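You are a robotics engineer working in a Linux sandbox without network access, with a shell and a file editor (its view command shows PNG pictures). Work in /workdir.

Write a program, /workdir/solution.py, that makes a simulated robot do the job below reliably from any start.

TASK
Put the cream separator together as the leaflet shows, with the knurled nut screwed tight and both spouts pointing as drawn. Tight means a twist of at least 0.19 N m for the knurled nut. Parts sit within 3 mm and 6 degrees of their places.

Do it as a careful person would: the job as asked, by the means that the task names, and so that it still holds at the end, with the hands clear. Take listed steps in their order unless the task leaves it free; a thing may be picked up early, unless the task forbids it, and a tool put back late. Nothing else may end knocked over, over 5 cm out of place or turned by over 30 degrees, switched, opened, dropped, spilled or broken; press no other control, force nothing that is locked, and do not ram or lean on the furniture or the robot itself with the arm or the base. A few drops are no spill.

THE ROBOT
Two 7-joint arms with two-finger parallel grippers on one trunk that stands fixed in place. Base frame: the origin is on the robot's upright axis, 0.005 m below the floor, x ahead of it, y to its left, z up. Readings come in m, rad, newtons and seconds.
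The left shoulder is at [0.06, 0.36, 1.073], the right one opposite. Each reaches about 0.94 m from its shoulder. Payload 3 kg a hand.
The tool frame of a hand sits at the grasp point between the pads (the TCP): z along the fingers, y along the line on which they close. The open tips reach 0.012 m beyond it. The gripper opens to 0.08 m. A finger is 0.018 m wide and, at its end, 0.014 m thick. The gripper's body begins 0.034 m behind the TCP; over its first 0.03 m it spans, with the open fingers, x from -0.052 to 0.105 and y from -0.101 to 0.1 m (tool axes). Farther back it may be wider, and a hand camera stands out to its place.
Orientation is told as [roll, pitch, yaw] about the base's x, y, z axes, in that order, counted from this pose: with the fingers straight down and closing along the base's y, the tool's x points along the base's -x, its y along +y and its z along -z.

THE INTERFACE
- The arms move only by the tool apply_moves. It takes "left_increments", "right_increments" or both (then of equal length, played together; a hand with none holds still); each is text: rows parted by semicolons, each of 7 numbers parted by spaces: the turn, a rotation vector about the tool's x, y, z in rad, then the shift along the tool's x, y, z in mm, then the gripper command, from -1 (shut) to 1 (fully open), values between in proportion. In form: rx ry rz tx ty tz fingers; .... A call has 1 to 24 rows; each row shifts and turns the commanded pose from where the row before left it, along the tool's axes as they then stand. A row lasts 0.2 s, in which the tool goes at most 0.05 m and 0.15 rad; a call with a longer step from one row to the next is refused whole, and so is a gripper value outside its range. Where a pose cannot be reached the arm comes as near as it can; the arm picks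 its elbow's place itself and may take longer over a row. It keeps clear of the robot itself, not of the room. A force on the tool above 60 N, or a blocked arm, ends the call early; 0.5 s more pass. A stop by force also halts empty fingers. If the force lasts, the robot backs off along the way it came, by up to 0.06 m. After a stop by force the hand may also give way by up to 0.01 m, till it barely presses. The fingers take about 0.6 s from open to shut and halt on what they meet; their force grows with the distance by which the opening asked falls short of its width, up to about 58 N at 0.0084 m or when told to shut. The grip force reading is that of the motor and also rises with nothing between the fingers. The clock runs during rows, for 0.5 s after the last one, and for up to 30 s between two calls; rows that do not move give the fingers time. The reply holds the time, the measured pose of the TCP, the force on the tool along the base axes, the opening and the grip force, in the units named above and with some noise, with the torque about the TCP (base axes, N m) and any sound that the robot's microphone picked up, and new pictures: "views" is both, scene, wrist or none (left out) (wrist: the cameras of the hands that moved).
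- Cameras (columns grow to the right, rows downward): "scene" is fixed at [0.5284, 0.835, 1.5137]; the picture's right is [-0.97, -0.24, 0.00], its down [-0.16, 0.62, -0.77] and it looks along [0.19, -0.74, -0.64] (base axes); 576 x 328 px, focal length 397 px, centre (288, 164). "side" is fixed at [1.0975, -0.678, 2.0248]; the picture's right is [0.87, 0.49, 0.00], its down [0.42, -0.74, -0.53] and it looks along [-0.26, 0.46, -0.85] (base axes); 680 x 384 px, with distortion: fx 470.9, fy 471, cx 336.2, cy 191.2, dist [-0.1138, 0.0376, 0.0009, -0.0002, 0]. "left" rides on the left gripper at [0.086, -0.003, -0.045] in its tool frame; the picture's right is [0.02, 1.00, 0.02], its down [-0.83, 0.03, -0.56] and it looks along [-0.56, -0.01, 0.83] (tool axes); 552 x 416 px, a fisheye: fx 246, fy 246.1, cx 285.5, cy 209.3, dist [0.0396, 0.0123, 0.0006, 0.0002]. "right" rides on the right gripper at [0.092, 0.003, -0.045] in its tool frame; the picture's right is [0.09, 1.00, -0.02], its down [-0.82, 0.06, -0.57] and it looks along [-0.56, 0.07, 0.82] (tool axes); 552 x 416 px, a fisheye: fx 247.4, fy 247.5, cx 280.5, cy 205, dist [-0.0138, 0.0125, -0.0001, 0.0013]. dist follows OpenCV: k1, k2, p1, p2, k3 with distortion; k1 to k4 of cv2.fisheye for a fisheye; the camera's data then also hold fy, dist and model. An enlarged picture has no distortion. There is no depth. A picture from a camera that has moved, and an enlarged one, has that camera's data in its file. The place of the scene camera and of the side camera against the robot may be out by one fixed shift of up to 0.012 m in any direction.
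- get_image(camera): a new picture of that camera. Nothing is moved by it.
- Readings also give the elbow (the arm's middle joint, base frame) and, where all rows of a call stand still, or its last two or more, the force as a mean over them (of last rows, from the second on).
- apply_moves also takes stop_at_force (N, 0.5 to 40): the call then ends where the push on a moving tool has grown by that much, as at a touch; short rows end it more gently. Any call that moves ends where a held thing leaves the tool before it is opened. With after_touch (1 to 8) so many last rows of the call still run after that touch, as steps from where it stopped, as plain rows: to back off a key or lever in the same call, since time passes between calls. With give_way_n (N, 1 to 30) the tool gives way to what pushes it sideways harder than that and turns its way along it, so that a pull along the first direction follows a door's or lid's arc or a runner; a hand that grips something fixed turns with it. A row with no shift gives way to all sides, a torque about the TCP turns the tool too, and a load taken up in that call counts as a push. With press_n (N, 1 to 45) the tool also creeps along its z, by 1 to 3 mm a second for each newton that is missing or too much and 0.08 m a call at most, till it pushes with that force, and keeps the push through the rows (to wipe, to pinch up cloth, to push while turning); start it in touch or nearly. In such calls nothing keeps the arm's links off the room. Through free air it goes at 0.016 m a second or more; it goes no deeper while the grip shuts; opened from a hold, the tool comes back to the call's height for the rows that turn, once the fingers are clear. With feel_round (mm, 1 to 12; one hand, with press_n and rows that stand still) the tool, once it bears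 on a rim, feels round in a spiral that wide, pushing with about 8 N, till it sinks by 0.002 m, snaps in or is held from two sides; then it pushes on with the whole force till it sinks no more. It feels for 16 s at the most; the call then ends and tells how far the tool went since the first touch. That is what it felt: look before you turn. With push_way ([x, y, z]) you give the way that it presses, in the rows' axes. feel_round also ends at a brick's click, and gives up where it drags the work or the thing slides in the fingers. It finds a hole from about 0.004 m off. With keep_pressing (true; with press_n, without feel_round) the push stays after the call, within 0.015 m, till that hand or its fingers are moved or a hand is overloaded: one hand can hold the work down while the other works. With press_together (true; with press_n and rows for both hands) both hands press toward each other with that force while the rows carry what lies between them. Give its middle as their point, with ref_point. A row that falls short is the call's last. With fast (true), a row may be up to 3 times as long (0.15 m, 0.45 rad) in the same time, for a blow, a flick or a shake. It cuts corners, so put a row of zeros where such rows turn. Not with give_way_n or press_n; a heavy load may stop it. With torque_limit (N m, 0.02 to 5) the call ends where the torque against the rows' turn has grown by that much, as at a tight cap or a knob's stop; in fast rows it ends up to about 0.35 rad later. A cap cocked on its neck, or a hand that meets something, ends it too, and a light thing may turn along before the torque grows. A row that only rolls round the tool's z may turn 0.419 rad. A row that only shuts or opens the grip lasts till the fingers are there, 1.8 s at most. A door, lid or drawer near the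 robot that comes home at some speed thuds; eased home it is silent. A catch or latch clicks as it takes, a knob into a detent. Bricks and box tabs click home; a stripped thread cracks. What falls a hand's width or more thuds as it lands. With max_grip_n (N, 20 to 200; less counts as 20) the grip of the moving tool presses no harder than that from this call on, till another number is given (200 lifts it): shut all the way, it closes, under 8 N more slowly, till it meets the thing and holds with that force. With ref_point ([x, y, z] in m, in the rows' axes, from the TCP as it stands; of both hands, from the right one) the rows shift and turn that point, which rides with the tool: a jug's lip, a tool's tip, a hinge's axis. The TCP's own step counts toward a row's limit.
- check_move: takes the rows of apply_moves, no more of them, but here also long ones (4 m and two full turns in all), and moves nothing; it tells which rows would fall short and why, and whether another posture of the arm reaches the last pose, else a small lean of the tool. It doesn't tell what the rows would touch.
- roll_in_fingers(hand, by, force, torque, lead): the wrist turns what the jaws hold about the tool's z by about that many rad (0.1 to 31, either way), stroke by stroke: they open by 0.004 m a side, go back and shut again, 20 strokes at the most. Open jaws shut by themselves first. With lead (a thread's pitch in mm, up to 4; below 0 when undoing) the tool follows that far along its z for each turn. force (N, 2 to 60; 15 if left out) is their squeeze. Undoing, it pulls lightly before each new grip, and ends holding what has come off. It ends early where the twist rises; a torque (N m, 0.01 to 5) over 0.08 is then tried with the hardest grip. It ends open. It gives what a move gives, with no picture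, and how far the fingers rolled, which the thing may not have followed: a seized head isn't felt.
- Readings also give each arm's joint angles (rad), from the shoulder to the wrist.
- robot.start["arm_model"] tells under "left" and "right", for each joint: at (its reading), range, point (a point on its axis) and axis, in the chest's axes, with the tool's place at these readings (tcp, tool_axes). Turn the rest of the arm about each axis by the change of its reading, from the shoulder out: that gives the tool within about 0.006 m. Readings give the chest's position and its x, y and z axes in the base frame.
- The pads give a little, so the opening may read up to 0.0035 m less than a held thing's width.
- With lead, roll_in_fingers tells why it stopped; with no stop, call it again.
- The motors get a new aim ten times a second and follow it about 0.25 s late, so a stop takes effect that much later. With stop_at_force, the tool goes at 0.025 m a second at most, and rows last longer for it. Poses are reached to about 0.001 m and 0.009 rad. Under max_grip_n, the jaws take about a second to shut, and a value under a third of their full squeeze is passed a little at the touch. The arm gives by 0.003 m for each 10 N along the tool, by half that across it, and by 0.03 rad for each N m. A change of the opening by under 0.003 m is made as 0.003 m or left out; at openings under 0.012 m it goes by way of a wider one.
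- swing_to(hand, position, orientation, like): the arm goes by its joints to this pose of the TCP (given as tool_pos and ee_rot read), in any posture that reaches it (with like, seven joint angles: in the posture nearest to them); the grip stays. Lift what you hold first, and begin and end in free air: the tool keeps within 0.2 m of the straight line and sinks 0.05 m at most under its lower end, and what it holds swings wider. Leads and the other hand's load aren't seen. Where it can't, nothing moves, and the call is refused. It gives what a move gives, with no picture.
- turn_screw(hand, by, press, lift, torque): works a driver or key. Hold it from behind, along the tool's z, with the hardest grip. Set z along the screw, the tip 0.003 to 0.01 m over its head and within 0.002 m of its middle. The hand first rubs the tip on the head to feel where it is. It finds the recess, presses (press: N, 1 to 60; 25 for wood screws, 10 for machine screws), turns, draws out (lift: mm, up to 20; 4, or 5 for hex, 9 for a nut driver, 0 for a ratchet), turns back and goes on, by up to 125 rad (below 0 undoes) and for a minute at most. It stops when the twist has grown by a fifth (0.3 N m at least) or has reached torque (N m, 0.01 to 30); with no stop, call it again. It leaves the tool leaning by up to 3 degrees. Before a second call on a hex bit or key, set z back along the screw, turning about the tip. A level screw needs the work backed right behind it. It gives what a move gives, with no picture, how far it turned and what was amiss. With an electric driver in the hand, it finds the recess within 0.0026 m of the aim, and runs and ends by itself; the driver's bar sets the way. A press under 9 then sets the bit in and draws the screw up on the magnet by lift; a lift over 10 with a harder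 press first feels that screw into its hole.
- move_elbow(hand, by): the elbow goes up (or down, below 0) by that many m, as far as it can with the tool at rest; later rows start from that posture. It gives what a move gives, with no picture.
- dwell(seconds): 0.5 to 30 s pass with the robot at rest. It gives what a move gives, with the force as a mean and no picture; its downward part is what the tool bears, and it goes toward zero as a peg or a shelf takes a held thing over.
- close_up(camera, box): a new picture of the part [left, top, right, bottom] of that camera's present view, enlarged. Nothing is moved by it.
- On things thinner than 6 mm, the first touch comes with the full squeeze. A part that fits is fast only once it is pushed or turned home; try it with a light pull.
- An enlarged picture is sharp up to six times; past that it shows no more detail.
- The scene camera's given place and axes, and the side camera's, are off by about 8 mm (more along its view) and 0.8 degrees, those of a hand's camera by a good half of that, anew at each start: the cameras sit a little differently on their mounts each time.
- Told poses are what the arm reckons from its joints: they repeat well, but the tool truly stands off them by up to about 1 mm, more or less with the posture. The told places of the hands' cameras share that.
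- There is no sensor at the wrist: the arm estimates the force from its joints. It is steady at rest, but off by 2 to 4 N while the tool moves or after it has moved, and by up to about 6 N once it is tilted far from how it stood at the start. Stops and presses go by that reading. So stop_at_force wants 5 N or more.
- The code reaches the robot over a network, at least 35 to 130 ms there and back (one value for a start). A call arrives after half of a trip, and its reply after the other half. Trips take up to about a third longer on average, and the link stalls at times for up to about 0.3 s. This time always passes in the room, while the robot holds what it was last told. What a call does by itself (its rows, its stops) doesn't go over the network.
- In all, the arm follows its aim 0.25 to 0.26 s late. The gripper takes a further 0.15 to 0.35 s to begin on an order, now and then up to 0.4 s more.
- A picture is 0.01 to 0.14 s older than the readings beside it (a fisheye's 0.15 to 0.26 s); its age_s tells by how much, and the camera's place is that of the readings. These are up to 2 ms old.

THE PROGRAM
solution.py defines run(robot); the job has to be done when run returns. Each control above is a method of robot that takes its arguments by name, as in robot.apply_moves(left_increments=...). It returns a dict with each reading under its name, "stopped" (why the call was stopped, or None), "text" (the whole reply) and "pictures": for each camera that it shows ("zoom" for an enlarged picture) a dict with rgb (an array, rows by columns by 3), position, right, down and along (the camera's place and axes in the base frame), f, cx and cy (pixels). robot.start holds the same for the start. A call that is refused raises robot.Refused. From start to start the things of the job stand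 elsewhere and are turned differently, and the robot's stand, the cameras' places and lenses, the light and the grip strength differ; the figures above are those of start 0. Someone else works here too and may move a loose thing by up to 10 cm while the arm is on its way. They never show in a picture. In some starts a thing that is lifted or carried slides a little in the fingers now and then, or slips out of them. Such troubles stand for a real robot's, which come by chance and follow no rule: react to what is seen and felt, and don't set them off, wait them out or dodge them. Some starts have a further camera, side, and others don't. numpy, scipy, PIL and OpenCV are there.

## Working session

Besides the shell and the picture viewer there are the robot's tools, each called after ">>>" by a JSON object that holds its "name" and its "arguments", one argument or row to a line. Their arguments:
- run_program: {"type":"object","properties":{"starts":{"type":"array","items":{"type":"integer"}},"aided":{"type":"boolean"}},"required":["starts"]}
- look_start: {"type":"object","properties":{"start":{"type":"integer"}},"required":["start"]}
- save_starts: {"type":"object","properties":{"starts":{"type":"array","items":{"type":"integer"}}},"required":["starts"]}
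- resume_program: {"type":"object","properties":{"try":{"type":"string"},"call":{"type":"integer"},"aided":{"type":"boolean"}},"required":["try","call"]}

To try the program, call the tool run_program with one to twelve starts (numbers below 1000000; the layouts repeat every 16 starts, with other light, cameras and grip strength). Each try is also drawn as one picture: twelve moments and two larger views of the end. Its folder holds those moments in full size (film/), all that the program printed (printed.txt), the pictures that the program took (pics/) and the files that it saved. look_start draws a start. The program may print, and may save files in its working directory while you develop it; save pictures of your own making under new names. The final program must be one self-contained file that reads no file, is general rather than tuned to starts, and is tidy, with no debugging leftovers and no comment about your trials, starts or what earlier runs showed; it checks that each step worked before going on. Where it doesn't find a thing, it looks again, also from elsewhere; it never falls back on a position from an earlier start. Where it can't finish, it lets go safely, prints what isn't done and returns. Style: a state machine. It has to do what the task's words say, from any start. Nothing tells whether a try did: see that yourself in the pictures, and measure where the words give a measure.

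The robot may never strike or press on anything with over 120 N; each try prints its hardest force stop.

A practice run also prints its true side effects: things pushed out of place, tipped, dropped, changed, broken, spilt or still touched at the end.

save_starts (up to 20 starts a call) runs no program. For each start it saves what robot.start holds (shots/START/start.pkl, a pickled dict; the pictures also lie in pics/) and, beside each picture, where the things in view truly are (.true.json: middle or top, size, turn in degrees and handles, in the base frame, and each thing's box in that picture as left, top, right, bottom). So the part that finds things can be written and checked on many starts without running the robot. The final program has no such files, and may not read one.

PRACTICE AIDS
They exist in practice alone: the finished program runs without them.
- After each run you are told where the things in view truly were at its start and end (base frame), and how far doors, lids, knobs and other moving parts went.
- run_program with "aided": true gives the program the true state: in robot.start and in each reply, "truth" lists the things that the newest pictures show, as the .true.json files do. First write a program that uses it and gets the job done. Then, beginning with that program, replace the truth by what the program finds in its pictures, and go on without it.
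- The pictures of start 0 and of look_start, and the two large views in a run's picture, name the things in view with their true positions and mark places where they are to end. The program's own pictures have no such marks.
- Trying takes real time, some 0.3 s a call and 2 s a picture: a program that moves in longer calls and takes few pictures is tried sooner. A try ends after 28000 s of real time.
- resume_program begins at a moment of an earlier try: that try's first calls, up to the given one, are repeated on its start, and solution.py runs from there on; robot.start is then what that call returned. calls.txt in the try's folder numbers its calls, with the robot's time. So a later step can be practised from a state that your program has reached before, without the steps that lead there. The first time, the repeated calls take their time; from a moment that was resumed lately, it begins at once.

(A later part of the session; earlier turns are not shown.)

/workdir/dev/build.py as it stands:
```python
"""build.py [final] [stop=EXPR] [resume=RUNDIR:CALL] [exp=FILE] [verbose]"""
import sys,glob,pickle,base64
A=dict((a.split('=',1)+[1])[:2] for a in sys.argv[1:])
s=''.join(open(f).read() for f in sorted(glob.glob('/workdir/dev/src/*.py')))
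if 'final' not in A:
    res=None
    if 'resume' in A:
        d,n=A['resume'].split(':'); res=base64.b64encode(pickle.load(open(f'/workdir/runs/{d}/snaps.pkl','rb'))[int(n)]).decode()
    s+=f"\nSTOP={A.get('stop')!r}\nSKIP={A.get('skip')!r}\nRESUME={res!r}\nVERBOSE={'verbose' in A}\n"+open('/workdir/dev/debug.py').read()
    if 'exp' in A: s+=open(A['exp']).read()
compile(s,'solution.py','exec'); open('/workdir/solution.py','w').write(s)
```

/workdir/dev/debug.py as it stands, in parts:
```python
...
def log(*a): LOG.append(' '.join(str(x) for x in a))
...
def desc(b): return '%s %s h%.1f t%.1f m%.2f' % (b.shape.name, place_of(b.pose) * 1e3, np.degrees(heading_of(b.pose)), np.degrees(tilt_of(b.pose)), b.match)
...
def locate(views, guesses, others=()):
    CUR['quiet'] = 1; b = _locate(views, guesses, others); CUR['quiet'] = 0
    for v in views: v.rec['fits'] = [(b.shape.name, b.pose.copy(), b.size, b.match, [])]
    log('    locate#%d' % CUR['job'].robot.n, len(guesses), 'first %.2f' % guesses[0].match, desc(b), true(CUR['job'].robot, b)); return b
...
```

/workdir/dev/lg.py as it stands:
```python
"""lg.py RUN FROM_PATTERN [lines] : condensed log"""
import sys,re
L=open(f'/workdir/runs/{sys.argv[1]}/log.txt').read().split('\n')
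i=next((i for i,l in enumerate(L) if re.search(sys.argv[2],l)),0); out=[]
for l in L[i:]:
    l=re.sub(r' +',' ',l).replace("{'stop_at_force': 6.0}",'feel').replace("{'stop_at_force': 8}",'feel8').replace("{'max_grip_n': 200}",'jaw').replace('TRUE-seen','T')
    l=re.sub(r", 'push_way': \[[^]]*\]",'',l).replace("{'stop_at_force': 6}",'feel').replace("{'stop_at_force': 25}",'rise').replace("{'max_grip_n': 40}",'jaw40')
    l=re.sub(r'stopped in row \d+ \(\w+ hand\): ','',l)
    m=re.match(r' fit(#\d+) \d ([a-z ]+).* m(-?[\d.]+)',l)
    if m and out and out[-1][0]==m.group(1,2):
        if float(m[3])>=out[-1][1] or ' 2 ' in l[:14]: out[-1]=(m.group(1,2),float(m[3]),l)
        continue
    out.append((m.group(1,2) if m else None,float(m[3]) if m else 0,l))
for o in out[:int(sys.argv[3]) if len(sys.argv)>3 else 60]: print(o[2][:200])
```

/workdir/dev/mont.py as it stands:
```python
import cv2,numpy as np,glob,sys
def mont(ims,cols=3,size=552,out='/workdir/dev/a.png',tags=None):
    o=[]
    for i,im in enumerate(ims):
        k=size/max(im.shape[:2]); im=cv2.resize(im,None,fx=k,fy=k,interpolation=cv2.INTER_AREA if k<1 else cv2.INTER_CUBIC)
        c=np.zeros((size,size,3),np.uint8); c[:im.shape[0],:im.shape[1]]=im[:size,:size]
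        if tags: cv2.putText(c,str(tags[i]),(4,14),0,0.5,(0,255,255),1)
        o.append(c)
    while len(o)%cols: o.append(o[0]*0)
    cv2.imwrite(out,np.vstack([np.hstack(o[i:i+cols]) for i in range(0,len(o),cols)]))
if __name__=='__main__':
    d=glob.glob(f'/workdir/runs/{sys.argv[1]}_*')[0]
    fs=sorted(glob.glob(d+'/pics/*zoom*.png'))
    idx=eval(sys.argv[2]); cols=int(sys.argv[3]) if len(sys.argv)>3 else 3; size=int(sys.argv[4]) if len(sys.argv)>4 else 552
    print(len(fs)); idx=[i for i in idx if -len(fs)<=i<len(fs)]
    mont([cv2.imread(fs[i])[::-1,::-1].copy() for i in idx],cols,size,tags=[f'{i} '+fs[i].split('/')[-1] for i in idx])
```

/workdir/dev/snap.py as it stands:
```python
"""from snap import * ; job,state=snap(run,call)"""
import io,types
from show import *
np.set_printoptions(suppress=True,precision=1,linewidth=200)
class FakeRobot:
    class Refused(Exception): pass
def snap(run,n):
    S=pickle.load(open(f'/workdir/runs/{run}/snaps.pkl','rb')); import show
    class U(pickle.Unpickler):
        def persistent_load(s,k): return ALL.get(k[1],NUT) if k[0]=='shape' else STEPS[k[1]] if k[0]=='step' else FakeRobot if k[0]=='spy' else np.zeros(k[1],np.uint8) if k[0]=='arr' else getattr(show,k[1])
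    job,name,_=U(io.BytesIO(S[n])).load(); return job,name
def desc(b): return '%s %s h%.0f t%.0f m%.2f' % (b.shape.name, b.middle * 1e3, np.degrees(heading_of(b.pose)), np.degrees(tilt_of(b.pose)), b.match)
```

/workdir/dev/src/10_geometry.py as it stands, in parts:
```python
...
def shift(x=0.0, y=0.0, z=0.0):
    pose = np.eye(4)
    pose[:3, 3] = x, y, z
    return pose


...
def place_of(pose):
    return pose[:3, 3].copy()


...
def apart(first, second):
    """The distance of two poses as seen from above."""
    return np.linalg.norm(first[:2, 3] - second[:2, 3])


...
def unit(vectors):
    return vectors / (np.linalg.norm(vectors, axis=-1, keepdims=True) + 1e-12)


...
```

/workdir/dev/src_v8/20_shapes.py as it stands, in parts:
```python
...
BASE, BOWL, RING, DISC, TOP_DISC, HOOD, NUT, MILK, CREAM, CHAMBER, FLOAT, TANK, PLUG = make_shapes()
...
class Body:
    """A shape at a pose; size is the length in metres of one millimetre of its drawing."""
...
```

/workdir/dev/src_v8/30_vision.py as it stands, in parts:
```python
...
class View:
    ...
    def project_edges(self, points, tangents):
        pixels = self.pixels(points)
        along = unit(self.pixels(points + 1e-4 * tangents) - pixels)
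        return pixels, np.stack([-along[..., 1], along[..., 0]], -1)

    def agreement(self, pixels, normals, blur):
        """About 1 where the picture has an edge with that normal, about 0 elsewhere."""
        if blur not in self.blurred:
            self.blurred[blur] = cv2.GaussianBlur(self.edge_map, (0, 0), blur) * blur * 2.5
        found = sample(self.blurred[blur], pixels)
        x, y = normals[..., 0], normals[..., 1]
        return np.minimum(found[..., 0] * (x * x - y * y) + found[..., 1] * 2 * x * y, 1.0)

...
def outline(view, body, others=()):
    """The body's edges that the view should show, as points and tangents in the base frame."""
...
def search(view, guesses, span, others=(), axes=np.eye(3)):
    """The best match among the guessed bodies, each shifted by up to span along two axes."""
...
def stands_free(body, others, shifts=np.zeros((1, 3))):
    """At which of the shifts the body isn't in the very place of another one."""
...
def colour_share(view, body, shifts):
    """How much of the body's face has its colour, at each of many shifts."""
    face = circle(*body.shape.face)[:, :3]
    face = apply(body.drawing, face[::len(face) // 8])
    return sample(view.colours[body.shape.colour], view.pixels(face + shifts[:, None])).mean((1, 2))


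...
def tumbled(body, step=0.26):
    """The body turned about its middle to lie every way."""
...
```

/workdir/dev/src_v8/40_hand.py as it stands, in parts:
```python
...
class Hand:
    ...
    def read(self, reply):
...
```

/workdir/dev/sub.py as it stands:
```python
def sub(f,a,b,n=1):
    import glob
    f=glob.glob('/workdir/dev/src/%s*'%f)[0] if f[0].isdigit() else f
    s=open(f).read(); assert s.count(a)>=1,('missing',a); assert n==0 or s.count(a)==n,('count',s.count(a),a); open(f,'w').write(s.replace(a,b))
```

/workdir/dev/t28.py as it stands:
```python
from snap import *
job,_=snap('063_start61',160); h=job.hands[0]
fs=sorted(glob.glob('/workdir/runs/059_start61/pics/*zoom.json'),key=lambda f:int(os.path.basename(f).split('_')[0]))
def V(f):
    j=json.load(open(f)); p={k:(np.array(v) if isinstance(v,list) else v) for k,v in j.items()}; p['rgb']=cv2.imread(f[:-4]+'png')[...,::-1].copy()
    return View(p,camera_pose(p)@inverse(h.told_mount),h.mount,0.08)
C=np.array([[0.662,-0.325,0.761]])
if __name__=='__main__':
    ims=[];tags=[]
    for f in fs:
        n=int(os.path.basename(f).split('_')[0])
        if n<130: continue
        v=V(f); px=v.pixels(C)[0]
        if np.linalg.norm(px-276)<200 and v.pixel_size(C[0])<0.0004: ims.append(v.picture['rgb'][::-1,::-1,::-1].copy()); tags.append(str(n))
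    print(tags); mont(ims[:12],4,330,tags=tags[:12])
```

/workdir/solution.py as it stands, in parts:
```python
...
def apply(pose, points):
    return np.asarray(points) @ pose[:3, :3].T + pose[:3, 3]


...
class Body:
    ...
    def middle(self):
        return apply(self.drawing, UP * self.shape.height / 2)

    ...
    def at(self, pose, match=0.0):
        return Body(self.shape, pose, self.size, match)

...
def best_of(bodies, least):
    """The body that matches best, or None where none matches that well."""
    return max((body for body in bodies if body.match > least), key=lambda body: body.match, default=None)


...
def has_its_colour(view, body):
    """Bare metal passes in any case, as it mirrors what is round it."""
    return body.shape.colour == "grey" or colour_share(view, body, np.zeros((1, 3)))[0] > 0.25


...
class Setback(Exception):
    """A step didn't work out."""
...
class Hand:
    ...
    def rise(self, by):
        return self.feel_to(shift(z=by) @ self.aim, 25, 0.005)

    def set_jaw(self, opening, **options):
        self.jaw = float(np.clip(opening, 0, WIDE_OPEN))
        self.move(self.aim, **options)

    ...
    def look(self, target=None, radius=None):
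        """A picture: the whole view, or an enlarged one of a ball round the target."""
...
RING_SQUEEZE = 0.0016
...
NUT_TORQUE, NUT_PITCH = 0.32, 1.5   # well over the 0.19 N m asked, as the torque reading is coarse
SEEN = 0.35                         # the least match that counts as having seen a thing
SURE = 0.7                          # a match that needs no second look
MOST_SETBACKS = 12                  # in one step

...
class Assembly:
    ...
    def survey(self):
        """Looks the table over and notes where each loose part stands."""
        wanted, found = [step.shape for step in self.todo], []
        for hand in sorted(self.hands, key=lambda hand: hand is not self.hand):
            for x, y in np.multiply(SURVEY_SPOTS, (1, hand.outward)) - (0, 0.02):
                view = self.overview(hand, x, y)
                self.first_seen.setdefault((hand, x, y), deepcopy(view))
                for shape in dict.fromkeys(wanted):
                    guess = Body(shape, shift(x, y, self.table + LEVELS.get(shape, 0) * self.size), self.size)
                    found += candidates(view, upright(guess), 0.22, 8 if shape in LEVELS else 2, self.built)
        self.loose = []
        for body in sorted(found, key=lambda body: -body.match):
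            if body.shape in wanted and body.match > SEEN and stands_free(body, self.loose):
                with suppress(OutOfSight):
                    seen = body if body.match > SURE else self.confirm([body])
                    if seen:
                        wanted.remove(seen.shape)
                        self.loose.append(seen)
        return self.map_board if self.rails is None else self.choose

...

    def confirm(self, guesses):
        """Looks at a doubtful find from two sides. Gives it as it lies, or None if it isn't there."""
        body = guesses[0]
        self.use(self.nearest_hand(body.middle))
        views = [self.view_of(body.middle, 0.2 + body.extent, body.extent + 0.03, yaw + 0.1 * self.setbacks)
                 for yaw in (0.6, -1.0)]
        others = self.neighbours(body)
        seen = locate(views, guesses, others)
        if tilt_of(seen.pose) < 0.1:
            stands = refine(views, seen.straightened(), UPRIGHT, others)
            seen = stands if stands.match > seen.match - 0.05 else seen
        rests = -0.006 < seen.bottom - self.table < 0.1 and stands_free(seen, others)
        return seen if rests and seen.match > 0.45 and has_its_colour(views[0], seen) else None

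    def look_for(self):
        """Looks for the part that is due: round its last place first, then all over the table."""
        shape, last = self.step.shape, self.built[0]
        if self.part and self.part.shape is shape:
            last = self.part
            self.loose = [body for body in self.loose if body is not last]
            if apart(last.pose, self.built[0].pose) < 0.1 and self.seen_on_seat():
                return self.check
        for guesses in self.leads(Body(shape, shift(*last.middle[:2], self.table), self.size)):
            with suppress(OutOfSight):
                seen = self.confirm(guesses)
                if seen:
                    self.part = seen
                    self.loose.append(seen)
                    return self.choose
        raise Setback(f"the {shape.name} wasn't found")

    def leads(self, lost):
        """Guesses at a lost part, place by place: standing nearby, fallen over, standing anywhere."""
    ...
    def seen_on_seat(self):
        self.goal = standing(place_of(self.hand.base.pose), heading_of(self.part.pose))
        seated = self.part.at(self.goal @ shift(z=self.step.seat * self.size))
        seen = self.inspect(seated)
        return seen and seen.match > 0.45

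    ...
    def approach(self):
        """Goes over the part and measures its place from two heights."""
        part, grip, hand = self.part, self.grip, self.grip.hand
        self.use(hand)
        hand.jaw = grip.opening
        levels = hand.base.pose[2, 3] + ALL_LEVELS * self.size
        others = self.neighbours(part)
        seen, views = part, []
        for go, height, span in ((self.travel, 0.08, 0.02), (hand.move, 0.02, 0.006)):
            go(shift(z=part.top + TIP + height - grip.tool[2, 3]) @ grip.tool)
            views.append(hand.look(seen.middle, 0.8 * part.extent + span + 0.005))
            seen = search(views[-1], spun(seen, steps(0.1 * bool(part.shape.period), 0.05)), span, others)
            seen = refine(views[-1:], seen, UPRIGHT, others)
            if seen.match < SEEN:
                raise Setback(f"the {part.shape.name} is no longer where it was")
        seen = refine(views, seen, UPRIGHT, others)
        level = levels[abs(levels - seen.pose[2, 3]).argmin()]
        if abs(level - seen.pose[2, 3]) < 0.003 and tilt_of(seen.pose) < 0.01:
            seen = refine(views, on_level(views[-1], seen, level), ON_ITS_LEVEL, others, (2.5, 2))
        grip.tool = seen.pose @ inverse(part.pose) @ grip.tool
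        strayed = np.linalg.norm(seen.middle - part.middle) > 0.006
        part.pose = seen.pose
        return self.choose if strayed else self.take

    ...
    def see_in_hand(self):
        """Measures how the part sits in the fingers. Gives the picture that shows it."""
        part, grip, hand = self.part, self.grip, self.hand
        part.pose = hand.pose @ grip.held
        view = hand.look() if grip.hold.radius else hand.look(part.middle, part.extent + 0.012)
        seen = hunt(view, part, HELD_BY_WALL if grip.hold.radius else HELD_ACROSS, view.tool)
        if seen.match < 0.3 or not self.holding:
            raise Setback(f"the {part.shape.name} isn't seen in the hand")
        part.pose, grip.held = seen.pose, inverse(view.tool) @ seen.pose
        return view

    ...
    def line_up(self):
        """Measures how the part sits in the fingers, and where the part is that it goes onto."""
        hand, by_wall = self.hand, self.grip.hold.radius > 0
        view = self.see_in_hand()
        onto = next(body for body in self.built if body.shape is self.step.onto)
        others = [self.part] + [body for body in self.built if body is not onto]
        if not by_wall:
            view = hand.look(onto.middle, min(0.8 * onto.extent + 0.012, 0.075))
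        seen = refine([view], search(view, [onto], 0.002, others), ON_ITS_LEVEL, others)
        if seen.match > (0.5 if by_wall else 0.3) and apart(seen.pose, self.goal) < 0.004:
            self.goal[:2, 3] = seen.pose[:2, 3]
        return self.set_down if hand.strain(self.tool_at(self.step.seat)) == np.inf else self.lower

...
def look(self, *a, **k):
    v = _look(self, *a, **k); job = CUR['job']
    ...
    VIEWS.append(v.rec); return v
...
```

View /workdir/dev/a.png

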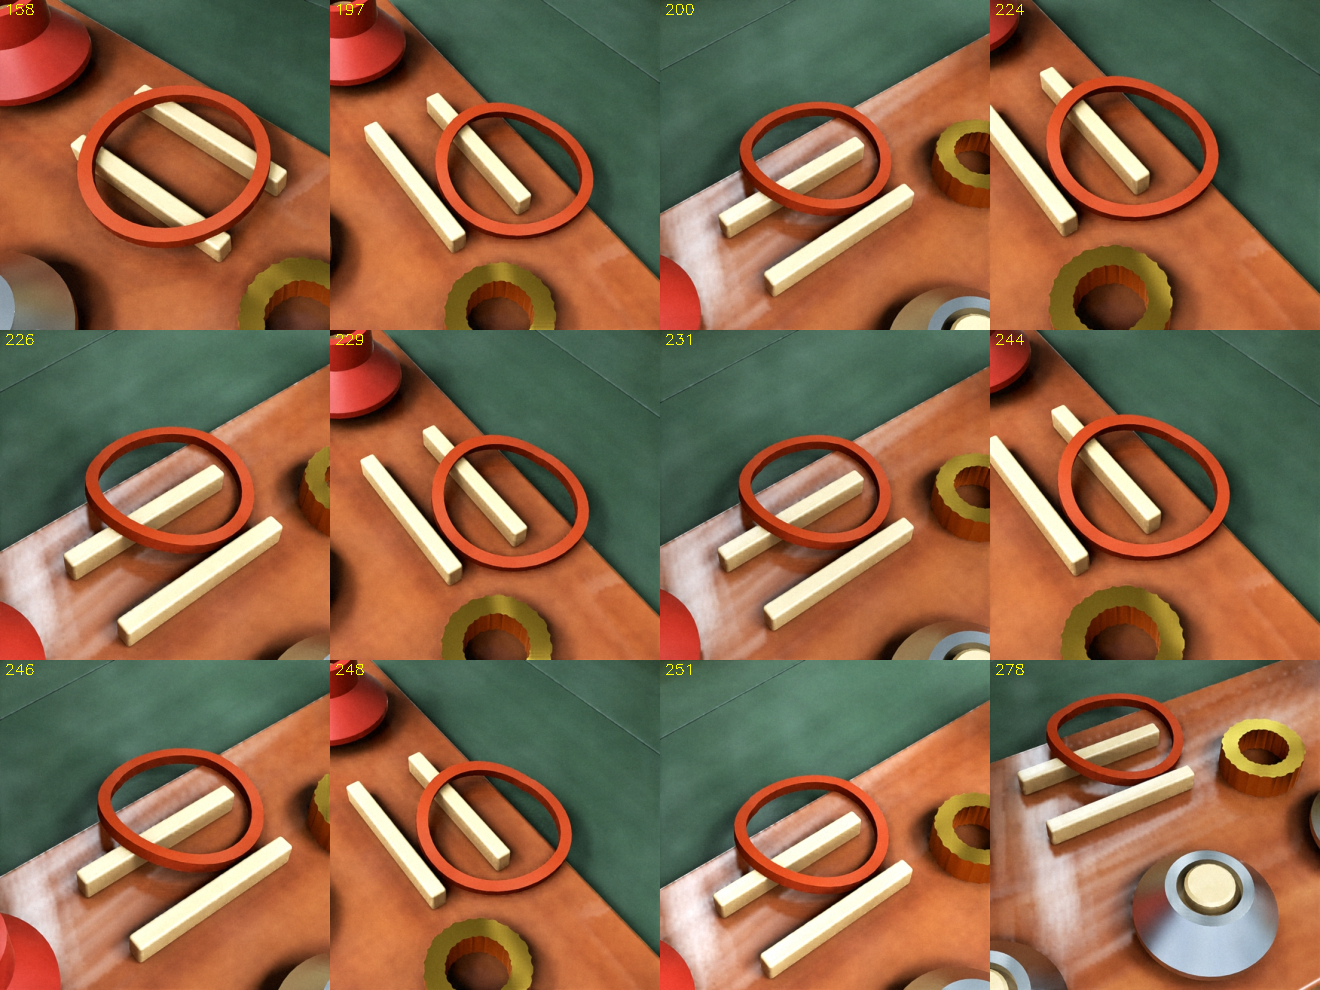

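```bash
cd /workdir/dev; cat > t29.py <<'E'
from t28 import *
N={int(os.path.basename(f).split('_')[0]):f for f in fs}; ns=[n for n in sorted(N) if 190<n<345]
def mo(views,body,others,blur):
    s=np.concatenate([v.agreement(*v.project_edges(*outline(v,body,others)),blur) for v in views]); return s.sum()/max(len(s),25)
i=0
while i<len(ns)-1:
    a,b=V(N[ns[i]]),V(N[ns[i+1]])
    # where the two views' centres meet
    def ray(v): 
        p=v.picture; d=v.eye[:3,:3]@unit(np.array([(276-p['cx'])/p['f'],(276-p['cy'])/p['f'],1])); return place_of(v.eye),d
    (p,d),(q,e)=ray(a),ray(b); t=np.linalg.lstsq(np.c_[d,-e],q-p,rcond=None)[0]; X=p+t[0]*d
    if np.linalg.norm(X-q-t[1]*e)>0.012 or not 0.2<t[0]<0.33 or not .73<X[2]<.79: i+=1; continue
    g=Body(RING,shift(*X),job.size); others=[o for o in job.built+job.loose if apart(o.pose,g.pose)<0.2]
    s=locate([a,b],tumbled(g),others)
    print(ns[i],desc(s),'REAL' if np.linalg.norm(s.middle-C[0])<0.006 else '    ',['%.2f'%mo([a,b],s,others,k) for k in(1,2,3,4)],'%.2f'%colour_share(a,s,np.zeros((1,3)))[0],stands_free(s,others)); i+=2
E
python3 t29.py
```

```text
197 rubber ring [ 662.3 -325.   758.9] h-0 t2 m0.40 REAL ['0.40', '0.63', '0.74', '0.80'] 0.89 [ True]
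224 rubber ring [ 662.8 -325.1  758.2] h-0 t2 m0.41 REAL ['0.41', '0.62', '0.72', '0.77'] 0.89 [ True]
229 rubber ring [ 662.8 -325.4  758.3] h-1 t2 m0.42 REAL ['0.42', '0.64', '0.74', '0.79'] 0.89 [ True]
244 rubber ring [ 662.3 -324.7  760.2] h-1 t16 m0.35 REAL ['0.35', '0.52', '0.64', '0.74'] 0.82 [ True]
248 rubber ring [ 662.7 -325.1  758.5] h-0 t2 m0.44 REAL ['0.44', '0.65', '0.75', '0.80'] 0.89 [ True]
276 rubber ring [ 651.9 -306.5  755.6] h80 t44 m0.22      ['0.22', '0.36', '0.43', '0.48'] 0.67 [ True]
280 rubber ring [ 662.6 -325.1  758.8] h-0 t2 m0.45 REAL ['0.45', '0.66', '0.75', '0.80'] 0.89 [ True]
287 rubber ring [ 662.4 -325.1  763.2] h-51 t11 m0.43 REAL ['0.43', '0.63', '0.74', '0.81'] 0.78 [ True]
313 rubber ring [ 662.7 -325.5  758.2] h-0 t1 m0.41 REAL ['0.41', '0.61', '0.72', '0.78'] 0.89 [ True]
317 rubber ring [ 662.3 -325.1  763.8] h-49 t11 m0.42 REAL ['0.42', '0.61', '0.72', '0.78'] 0.78 [ True]
332 rubber ring [ 662.5 -325.4  758.9] h-0 t3 m0.43 REAL ['0.43', '0.64', '0.74', '0.80'] 0.89 [ True]
336 rubber ring [ 662.3 -324.2  760.6] h-3 t16 m0.35 REAL ['0.35', '0.53', '0.65', '0.75'] 0.89 [ True]
```

```bash
cd /workdir/dev; cat > t30.py <<'E'
import glob,re,sys
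for f in sorted(glob.glob('/workdir/runs/0*/log.txt')):
    run=f.split('/')[3]
    if int(run[:3]) not in eval(sys.argv[1]): continue
    t=open(f).read(); out=[]; st=None
    full=max([float(x) for x in re.findall(r' o [\d.]+ ([\d.]+)',t)]+[0])
    for l in t.split('\n'):
        if l.startswith('@'):
            st=l.split()[3] if 'rubber ring' in l else None
            if st in('take','tuck_ring','look_for'): out.append(st.upper())
        elif st in('take','lay_ring'):
            m=re.search(r"\{'(\w+)': ([\d.]+)\}.* o ([\d.]+) ([\d.]+)",l)
            if m and float(m[3])<0.005: out.append('%s%.1f/%s'%(st[0],float(m[3])*1e3,m[4]))
        if st and 'PRINT' in l: out.append('!'+l.split()[1]+('left' if 'left the tool' in l else ''))
    print(run[:3],run[9:],'%.0f'%full,*out[:16])
E
python3 t30.py '(47,51,52,56,59,63)'
```

```text
047 27 46 TAKE t1.8/2.6 t1.8/2.6 l1.8/2.6
047 28 42 TAKE t2.1/5.6 t2.1/5.0 l2.1/5.2
047 29 46 TAKE t1.8/2.6 t1.5/1.0 l1.5/0.9
047 30 38
047 31 44 TAKE t2.1/0.0 t2.1/0.3 l2.1/0.0 !check: LOOK_FOR !approach: LOOK_FOR !approach: !approach: LOOK_FOR !approach: LOOK_FOR !approach: !approach: LOOK_FOR
047 32 54 TAKE t0.0/50.0 !take: LOOK_FOR !look_for: LOOK_FOR !look_for: LOOK_FOR TAKE t2.5/2.7 t2.2/3.8 !take: l2.2/4.0
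047 33 52 TAKE t1.8/2.2 t1.8/2.0 l1.8/2.1
047 34 50 TAKE t2.0/0.2 t2.0/0.8 l2.0/0.6
047 35 54 TAKE t2.3/4.1 t2.3/3.8 l2.3/3.4
047 36 53 TAKE t2.0/4.9 t2.0/5.7 l2.0/5.5
047 37 55 TAKE t2.0/6.2 t2.0/6.0 l2.0/5.5
047 38 67 TAKE t0.0/59.8 !take: LOOK_FOR !look_for: LOOK_FOR TAKE t2.2/1.9 t2.0/3.8 l2.0/4.2
051 29 46 TAKE t1.5/3.4 t1.5/2.2 l1.2/1.5
052 30 39 TAKE t1.6/3.5 t1.4/3.3 l1.4/2.8 TUCK_RING TUCK_RING TUCK_RING
052 31 44 TAKE t1.8/3.8 t1.6/2.7 l1.3/3.0
052 34 51 TAKE t1.6/4.2 t1.6/3.9 l1.6/2.6
052 38 66 TAKE t1.8/7.3 t1.8/6.8 l1.8/6.5
052 39 51 TAKE t2.2/4.4 t2.2/4.4 l2.2/4.4
052 40 62 TAKE t1.7/3.0 t1.7/3.1 !carry: l1.7/2.5
052 41 43 TAKE t2.3/4.5 t2.3/4.3 l2.3/4.4
052 42 39 TAKE t1.6/3.7 t1.6/4.0 l1.6/3.8
056 49 32 TAKE t0.0/26.9 t1.8/1.3 l1.8/2.1
056 50 50 TAKE t2.0/0.1 t2.0/0.1 l2.2/0.1 TUCK_RING TUCK_RING
056 51 63 TAKE t1.8/6.3 t1.8/6.4 l1.8/6.5
056 52 39 TAKE t2.3/3.3 t2.3/2.9 l2.3/2.8
056 53 68 TAKE t1.9/3.6 t2.0/4.2 l2.0/4.6
056 54 45 TAKE t0.0/42.5 t2.0/1.4 l2.0/2.9
056 55 35 TAKE t0.3/34.6 t2.4/2.8 l2.4/2.1
056 56 0
059 55 36 TAKE t0.0/34.6 t1.9/4.0 l1.9/4.0
059 57 59 TAKE t0.0/48.7 t2.2/4.5 l2.2/3.7
059 58 44 TAKE t1.8/3.0 t1.8/3.3 l1.7/3.5
059 59 54 TAKE t0.0/42.5 t1.6/2.1 l1.6/2.6
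059 60 63 TAKE t0.0/58.6 t2.1/4.0 l2.1/4.3
059 62 58 TAKE t2.0/1.9 t1.8/1.2 l1.8/0.9
059 63 31 TAKE t2.0/2.7 t1.8/1.1 l1.8/0.8
059 64 46 TAKE t2.1/6.5 t2.1/6.2 l2.1/6.4
059 65 54 TAKE t1.8/3.3 t1.8/3.3 l1.8/3.0 TUCK_RING !tuck_ring: LOOK_FOR
059 66 53 TAKE t2.0/2.7 t1.8/2.5 l1.8/1.9
059 67 59 TAKE t0.0/56.0 t2.1/5.1 l2.1/4.6
063 61 37 TAKE t2.0/0.1 t2.0/0.5 l1.5/2.4 !check: LOOK_FOR TAKE t1.5/0.6 t1.5/1.2 l1.5/0.8
```

```bash
cd /workdir/dev; cat > p5.py <<'E'
from sub import sub
sub('50','''    def confirm(self, guesses):
        """Looks at a doubtful find from two sides. Gives it as it lies, or None if it isn't there."""
''','''    def confirm(self, guesses):
        """Looks at a doubtful find from two sides. Gives it as it lies; a match of 0 rules it out."""
''')
sub('50','''        return seen if rests and seen.match > 0.45 and has_its_colour(views[0], seen) else None
''','''        return seen if rests and has_its_colour(views[0], seen) else seen.at(seen.pose)
''')
sub('50','''                    if seen:
                        wanted.remove''','''                    if seen.match > FOUND:
                        wanted.remove''')
sub('50','''        for guesses in self.leads(Body(shape, shift(*last.middle[:2], self.table), self.size)):
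            with suppress(OutOfSight):
                seen = self.confirm(guesses)
                if seen:
                    self.part = seen
                    self.loose.append(seen)
                    return self.choose
        raise Setback(f"the {shape.name} wasn't found")
''','''        finds = []
        for guesses in self.leads(Body(shape, shift(*last.middle[:2], self.table), self.size)):
            with suppress(OutOfSight):
                finds.append(self.confirm(guesses))
            if best_of(finds, FOUND):
                break
        seen = best_of(finds, DOUBTFUL if shape is RING or self.setbacks > 2 else FOUND)
        if seen is None:
            raise Setback(f"the {shape.name} wasn't found")
        self.part = seen
        self.loose.append(seen)
        return self.choose
''')
sub('50','return seen and seen.match > 0.45','return seen and seen.match > FOUND')
sub('50','''SEEN = 0.35                         # the least match that counts as having seen a thing
SURE = 0.7                          # a match that needs no second look
''','''DOUBTFUL = 0.3                      # the match of a bent or half hidden thing
SEEN = 0.35                         # the least match for a thing where it is expected
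FOUND = 0.45                        # the least match for a thing anywhere else
SURE = 0.7                          # a match that needs no second look
''')
sub('50','''            if seen.match < SEEN:
                raise Setback(f"the {part.shape.name} is no longer''','''            if seen.match < np.clip(0.5 * part.match, 0.2, SEEN):
                raise Setback(f"the {part.shape.name} is no longer''')
sub('50','if seen.match < 0.3 or not self.holding','if seen.match < DOUBTFUL or not self.holding')
sub('50','(0.5 if by_wall else 0.3)','(0.5 if by_wall else DOUBTFUL)')
E
python3 p5.py; cat > xr.py <<'E'

def experiment(job, spy):
    h = job.hand; p = job.part
    def lk(): h.look(apply(h.pose, (0, 0, 0.02)), 0.055)
    h.set_jaw(RING_SQUEEZE, max_grip_n=200); lk()
    h.set_jaw(0.012); lk()
    h.set_jaw(RING_SQUEEZE, max_grip_n=200); lk()
    h.rise(0.03); lk()
    h.rise(0.04); lk()
    h.set_jaw(0, max_grip_n=20); lk()
E
python3 build.py resume=063_start61:136 verbose exp=xr.py; python3 - <<'E'
s=open('/workdir/solution.py').read()
s=s.replace("    h = job.hand; p = job.part\n","    h = job.hand; p = job.part; h.read(spy.start); h.aim = h.pose\n")
open('/workdir/solution.py','w').write(s)
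E
```

```text
(no output)
```

>>> {"name": "resume_program", "arguments": {
  "try": "063_start61",
  "call": 139,
  "aided": true
}}

```text
start 61: the program ran to its end; ended at 302 s after 12 calls; force stops 0; side effects: sep ring is still touched; picture: runs/064_start61/film.png
truly, at the start (base frame, m): bowl bottom middle [0.832, -0.195, 0.784], turned -113.0 degrees; rubber ring middle [0.643, -0.306, 0.767]; cone disc middle [0.589, -0.217, 0.774], turned 134.0 degrees; cone disc middle [0.573, -0.291, 0.774], turned -57.0 degrees; cone disc middle [0.557, -0.364, 0.774], turned -20.0 degrees; cone disc middle [0.542, -0.438, 0.774], turned 21.0 degrees; top disc middle [0.66, -0.232, 0.78], turned 90.0 degrees; bowl hood middle [0.581, -0.034, 0.772], turned -114.0 degrees; milk spout middle [0.677, 0.244, 0.773], turned -108.0 degrees; cream spout middle [0.847, -0.361, 0.765], turned 99.0 degrees; float chamber middle [0.826, 0.019, 0.77], turned -72.0 degrees; float middle [0.675, 0.011, 0.762], turned -101.0 degrees; milk tank middle [0.883, 0.248, 0.786], turned -95.0 degrees; tap plug middle [0.597, -0.439, 0.798], turned -40.0 degrees; knurled nut middle [0.612, -0.362, 0.763], turned -90.0 degrees; drying board middle [0.601, -0.335, 0.765], turned -102.0 degrees
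truly, at the end (base frame, m): bowl bottom middle [0.706, -0.087, 0.856], turned -105.0 degrees; rubber ring middle [0.649, -0.31, 0.817]; cone disc middle [0.589, -0.216, 0.774], turned 134.0 degrees; cone disc middle [0.573, -0.29, 0.774], turned -57.0 degrees; cone disc middle [0.557, -0.364, 0.774], turned -20.0 degrees; cone disc middle [0.541, -0.438, 0.774], turned 21.0 degrees; top disc middle [0.66, -0.232, 0.78], turned 91.0 degrees; bowl hood middle [0.581, -0.034, 0.772], turned -114.0 degrees; milk spout middle [0.677, 0.244, 0.773], turned -108.0 degrees; cream spout middle [0.847, -0.361, 0.765], turned 99.0 degrees; float chamber middle [0.826, 0.019, 0.77], turned -72.0 degrees; float middle [0.675, 0.011, 0.762], turned -101.0 degrees; milk tank middle [0.883, 0.248, 0.786], turned -95.0 degrees; tap plug middle [0.597, -0.438, 0.798], turned -40.0 degrees; knurled nut middle [0.612, -0.362, 0.763], turned -89.0 degrees; drying board middle [0.6, -0.334, 0.765], turned -102.0 degrees
done 1, real 59 s
```

```bash
cd /workdir/dev; cat ../runs/064_start61/log.txt | sed 's/  */ /g; s/{} //' | cut -c1-220; python3 show.py 064 "range(999)" 3 400 raw; python3 lg.py 063_start61 'choose rubber' 7
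```

```text
 #137 {'max_grip_n': 200} [ 655.9 -331.1 778.2] F [-2.5, 0.5, 4.6] Tz 0.3 o 0.002 0.0 
 #139 [ 655.8 -331.1 778.3] F [-3.1, 0.6, 0.6] Tz 0.22 o 0.012 0.0 
 #141 {'max_grip_n': 200} [ 655.9 -331.3 778.4] F [-2.9, 0.9, 0.3] Tz 0.29 o 0.002 0.0 
 #143 {'stop_at_force': 25} [ 655. -331.4 806.4] F [-2.1, 0.0, -0.4] Tz -0.06 o 0.002 0.2 
 #145 {'stop_at_force': 25} [ 655.1 -331.2 846. ] F [-3.9, 0.8, -2.3] Tz 0.01 o 0.002 0.2 
 #147 {'max_grip_n': 20} [ 655.1 -331.3 845.8] F [-4.0, 0.7, -2.3] Tz 0.01 o 0.0 29.2 
@132 t276 r255/325MB choose rubber ring right
 grip rubber ring right yaw 25 lean 0.00 reach 0.199 room 0.006
@132 t276 r256/325MB approach rubber ring right
 fit#134 1 rubber ring [ 642.9 -306.6 766.1] h-0.1 t0.0 m0.75 T [ 0.1 0.6 -0.9] yaw None tilt None z 0.769
 fit#136 2 rubber ring [ 643. -306.5 766. ] h-0.1 t0.0 m0.63 T [ 0. 0.5 -0.8] yaw None tilt None z 0.769
@136 t283 r262/325MB take rubber ring right
 #139 feel8 [ 655.2 -330.6 778.4] F [-4.5, 0.5, 4.8] Tz 0.27 o 0.0163 0.3 
```

View /workdir/dev/a.png

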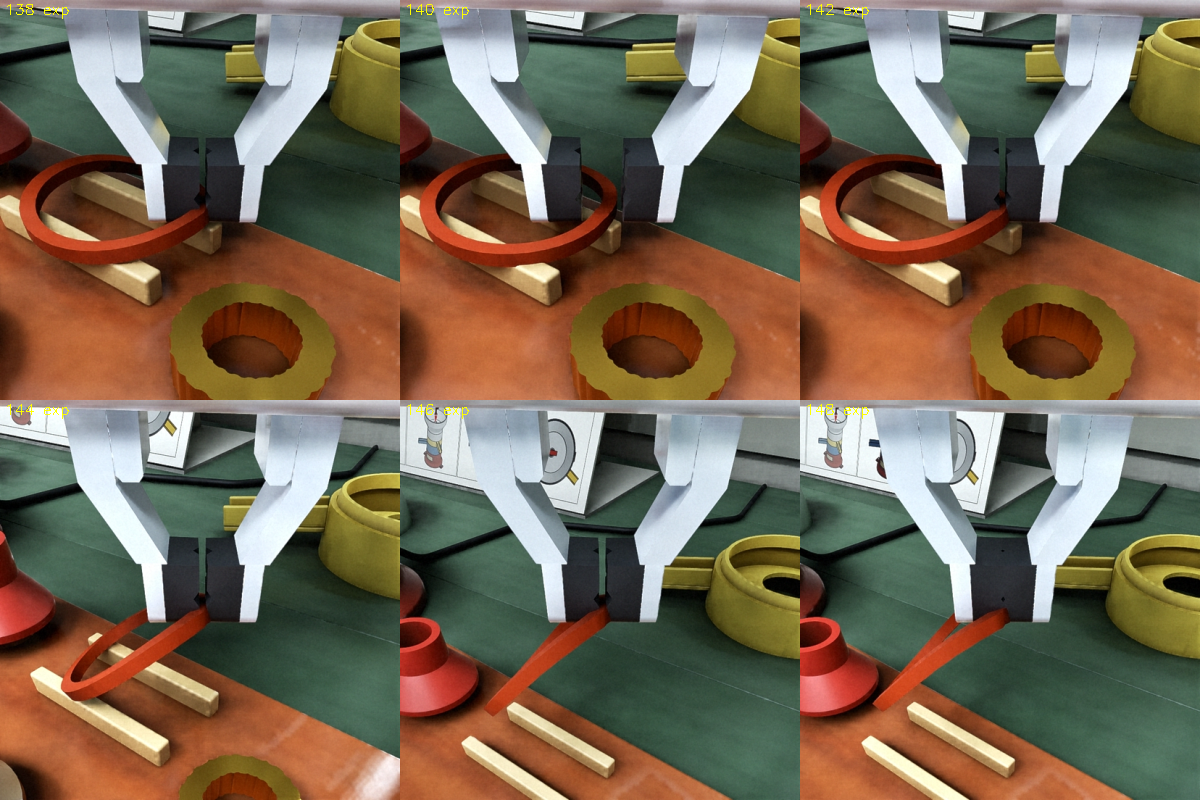

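```bash
cd /workdir/dev; cat > t31.py <<'E'
import glob,re,sys,numpy as np
R=[]
for f in sorted(glob.glob('/workdir/runs/0*/log.txt')):
    run=f.split('/')[3]
    if int(run[:3]) not in eval(sys.argv[1]): continue
    L=open(f).read().split('\n')
    for i,l in enumerate(L):
        if l.startswith('@') and 'take rubber' in l:
            m=re.search(r'ring \[([^]]*)\].*TRUE-seen \[([^]]*)\]',L[i-1])
            j=next((j for j in range(i,i+6) if 'max_grip' in L[j]),None)
            if not m or not j: continue
            p=np.array(m[1].split(),float); d=np.array(m[2].split(),float)
            t=np.array(re.search(r'\} \[([^]]*)\]',L[j])[1].split(),float)
            o=re.search(r' o ([\d.]+) ([\d.]+)',L[j+1])
            g=next(L[k] for k in range(i,0,-1) if 'grip rubber' in L[k]).split()
            if o: R.append((float(o[2]),run[:3]+run[9:],'%s z%.1f/%.1f r%.1f y%s'%(o[1][3:],t[2]-12.3-p[2],t[2]-12.3-p[2]-d[2],np.hypot(*(t-p-d)[:2]),g[5])))
for r in sorted(R): print(*r,end=' | ')
E
python3 t31.py '(47,51,52,56,59,63)'
```

```text
Traceback (most recent call last):
  File "/workdir/dev/t31.py", line 15, in <module>
    g=next(L[k] for k in range(i,0,-1) if 'grip rubber' in L[k]).split()
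      ~~~~^^^^^^^^^^^^^^^^^^^^^^^^^^^^^^^^^^^^^^^^^^^^^^^^^^^^^^
StopIteration
```

```bash
cd /workdir/dev; ls; wc -l src/*; ls ../runs | tail -5; cat build.py
```

```text
a.png
b.png
board.py
build.py
cal0.pkl
cal0.py
cal1.py
cal2.py
cal3.py
cal4.py
cal5.py
debug.py
drops.py
e1.py
e2.py
e3.py
e4.py
e5.py
e6.py
fitshape.py
geo.py
ih.py
ih2.py
last.sh
lg.py
lib0.py
m_scene.png
m_side.png
meas.py
meas2.py
mont.py
p1.py
p2.py
p3.py
p4.py
p5.py
show.py
snap.py
src
src_v1
src_v2
src_v3
src_v4
src_v5
src_v6
src_v7
src_v8
sub.py
summ.py
t1.py
t10.py
t11.py
t12.py
t13.py
t14.py
t15.py
t16.py
t17.py
t18.py
t19.py
t2.py
t20.py
t21.py
t22.py
t23.py
t24.py
t25.py
t26.py
t27.py
t28.py
t29.py
t30.py
t31.py
t5.py
t6.py
t7.py
t8.py
t9.py
x1.py
x2.py
x3.py
x4.py
x5.py
x6.py
x7.py
x8.py
xdrop.py
xr.py
xv.py
xv2.py
y1.py
y2.py
  105 src/10_geometry.py
  299 src/20_shapes.py
  435 src/30_vision.py
  253 src/40_hand.py
  852 src/50_job.py
 1944 total
060_start59
061_start59
062_start59
063_start61
064_start61
"""build.py [final] [stop=EXPR] [resume=RUNDIR:CALL] [exp=FILE] [verbose]"""
import sys,glob,pickle,base64
A=dict((a.split('=',1)+[1])[:2] for a in sys.argv[1:])
s=''.join(open(f).read() for f in sorted(glob.glob('/workdir/dev/src/*.py')))
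if 'final' not in A:
    res=None
    if 'resume' in A:
        d,n=A['resume'].split(':'); res=base64.b64encode(pickle.load(open(f'/workdir/runs/{d}/snaps.pkl','rb'))[int(n)]).decode()
    s+=f"\nSTOP={A.get('stop')!r}\nSKIP={A.get('skip')!r}\nRESUME={res!r}\nVERBOSE={'verbose' in A}\n"+open('/workdir/dev/debug.py').read()
    if 'exp' in A: s+=open(A['exp']).read()
compile(s,'solution.py','exec'); open('/workdir/solution.py','w').write(s)
```

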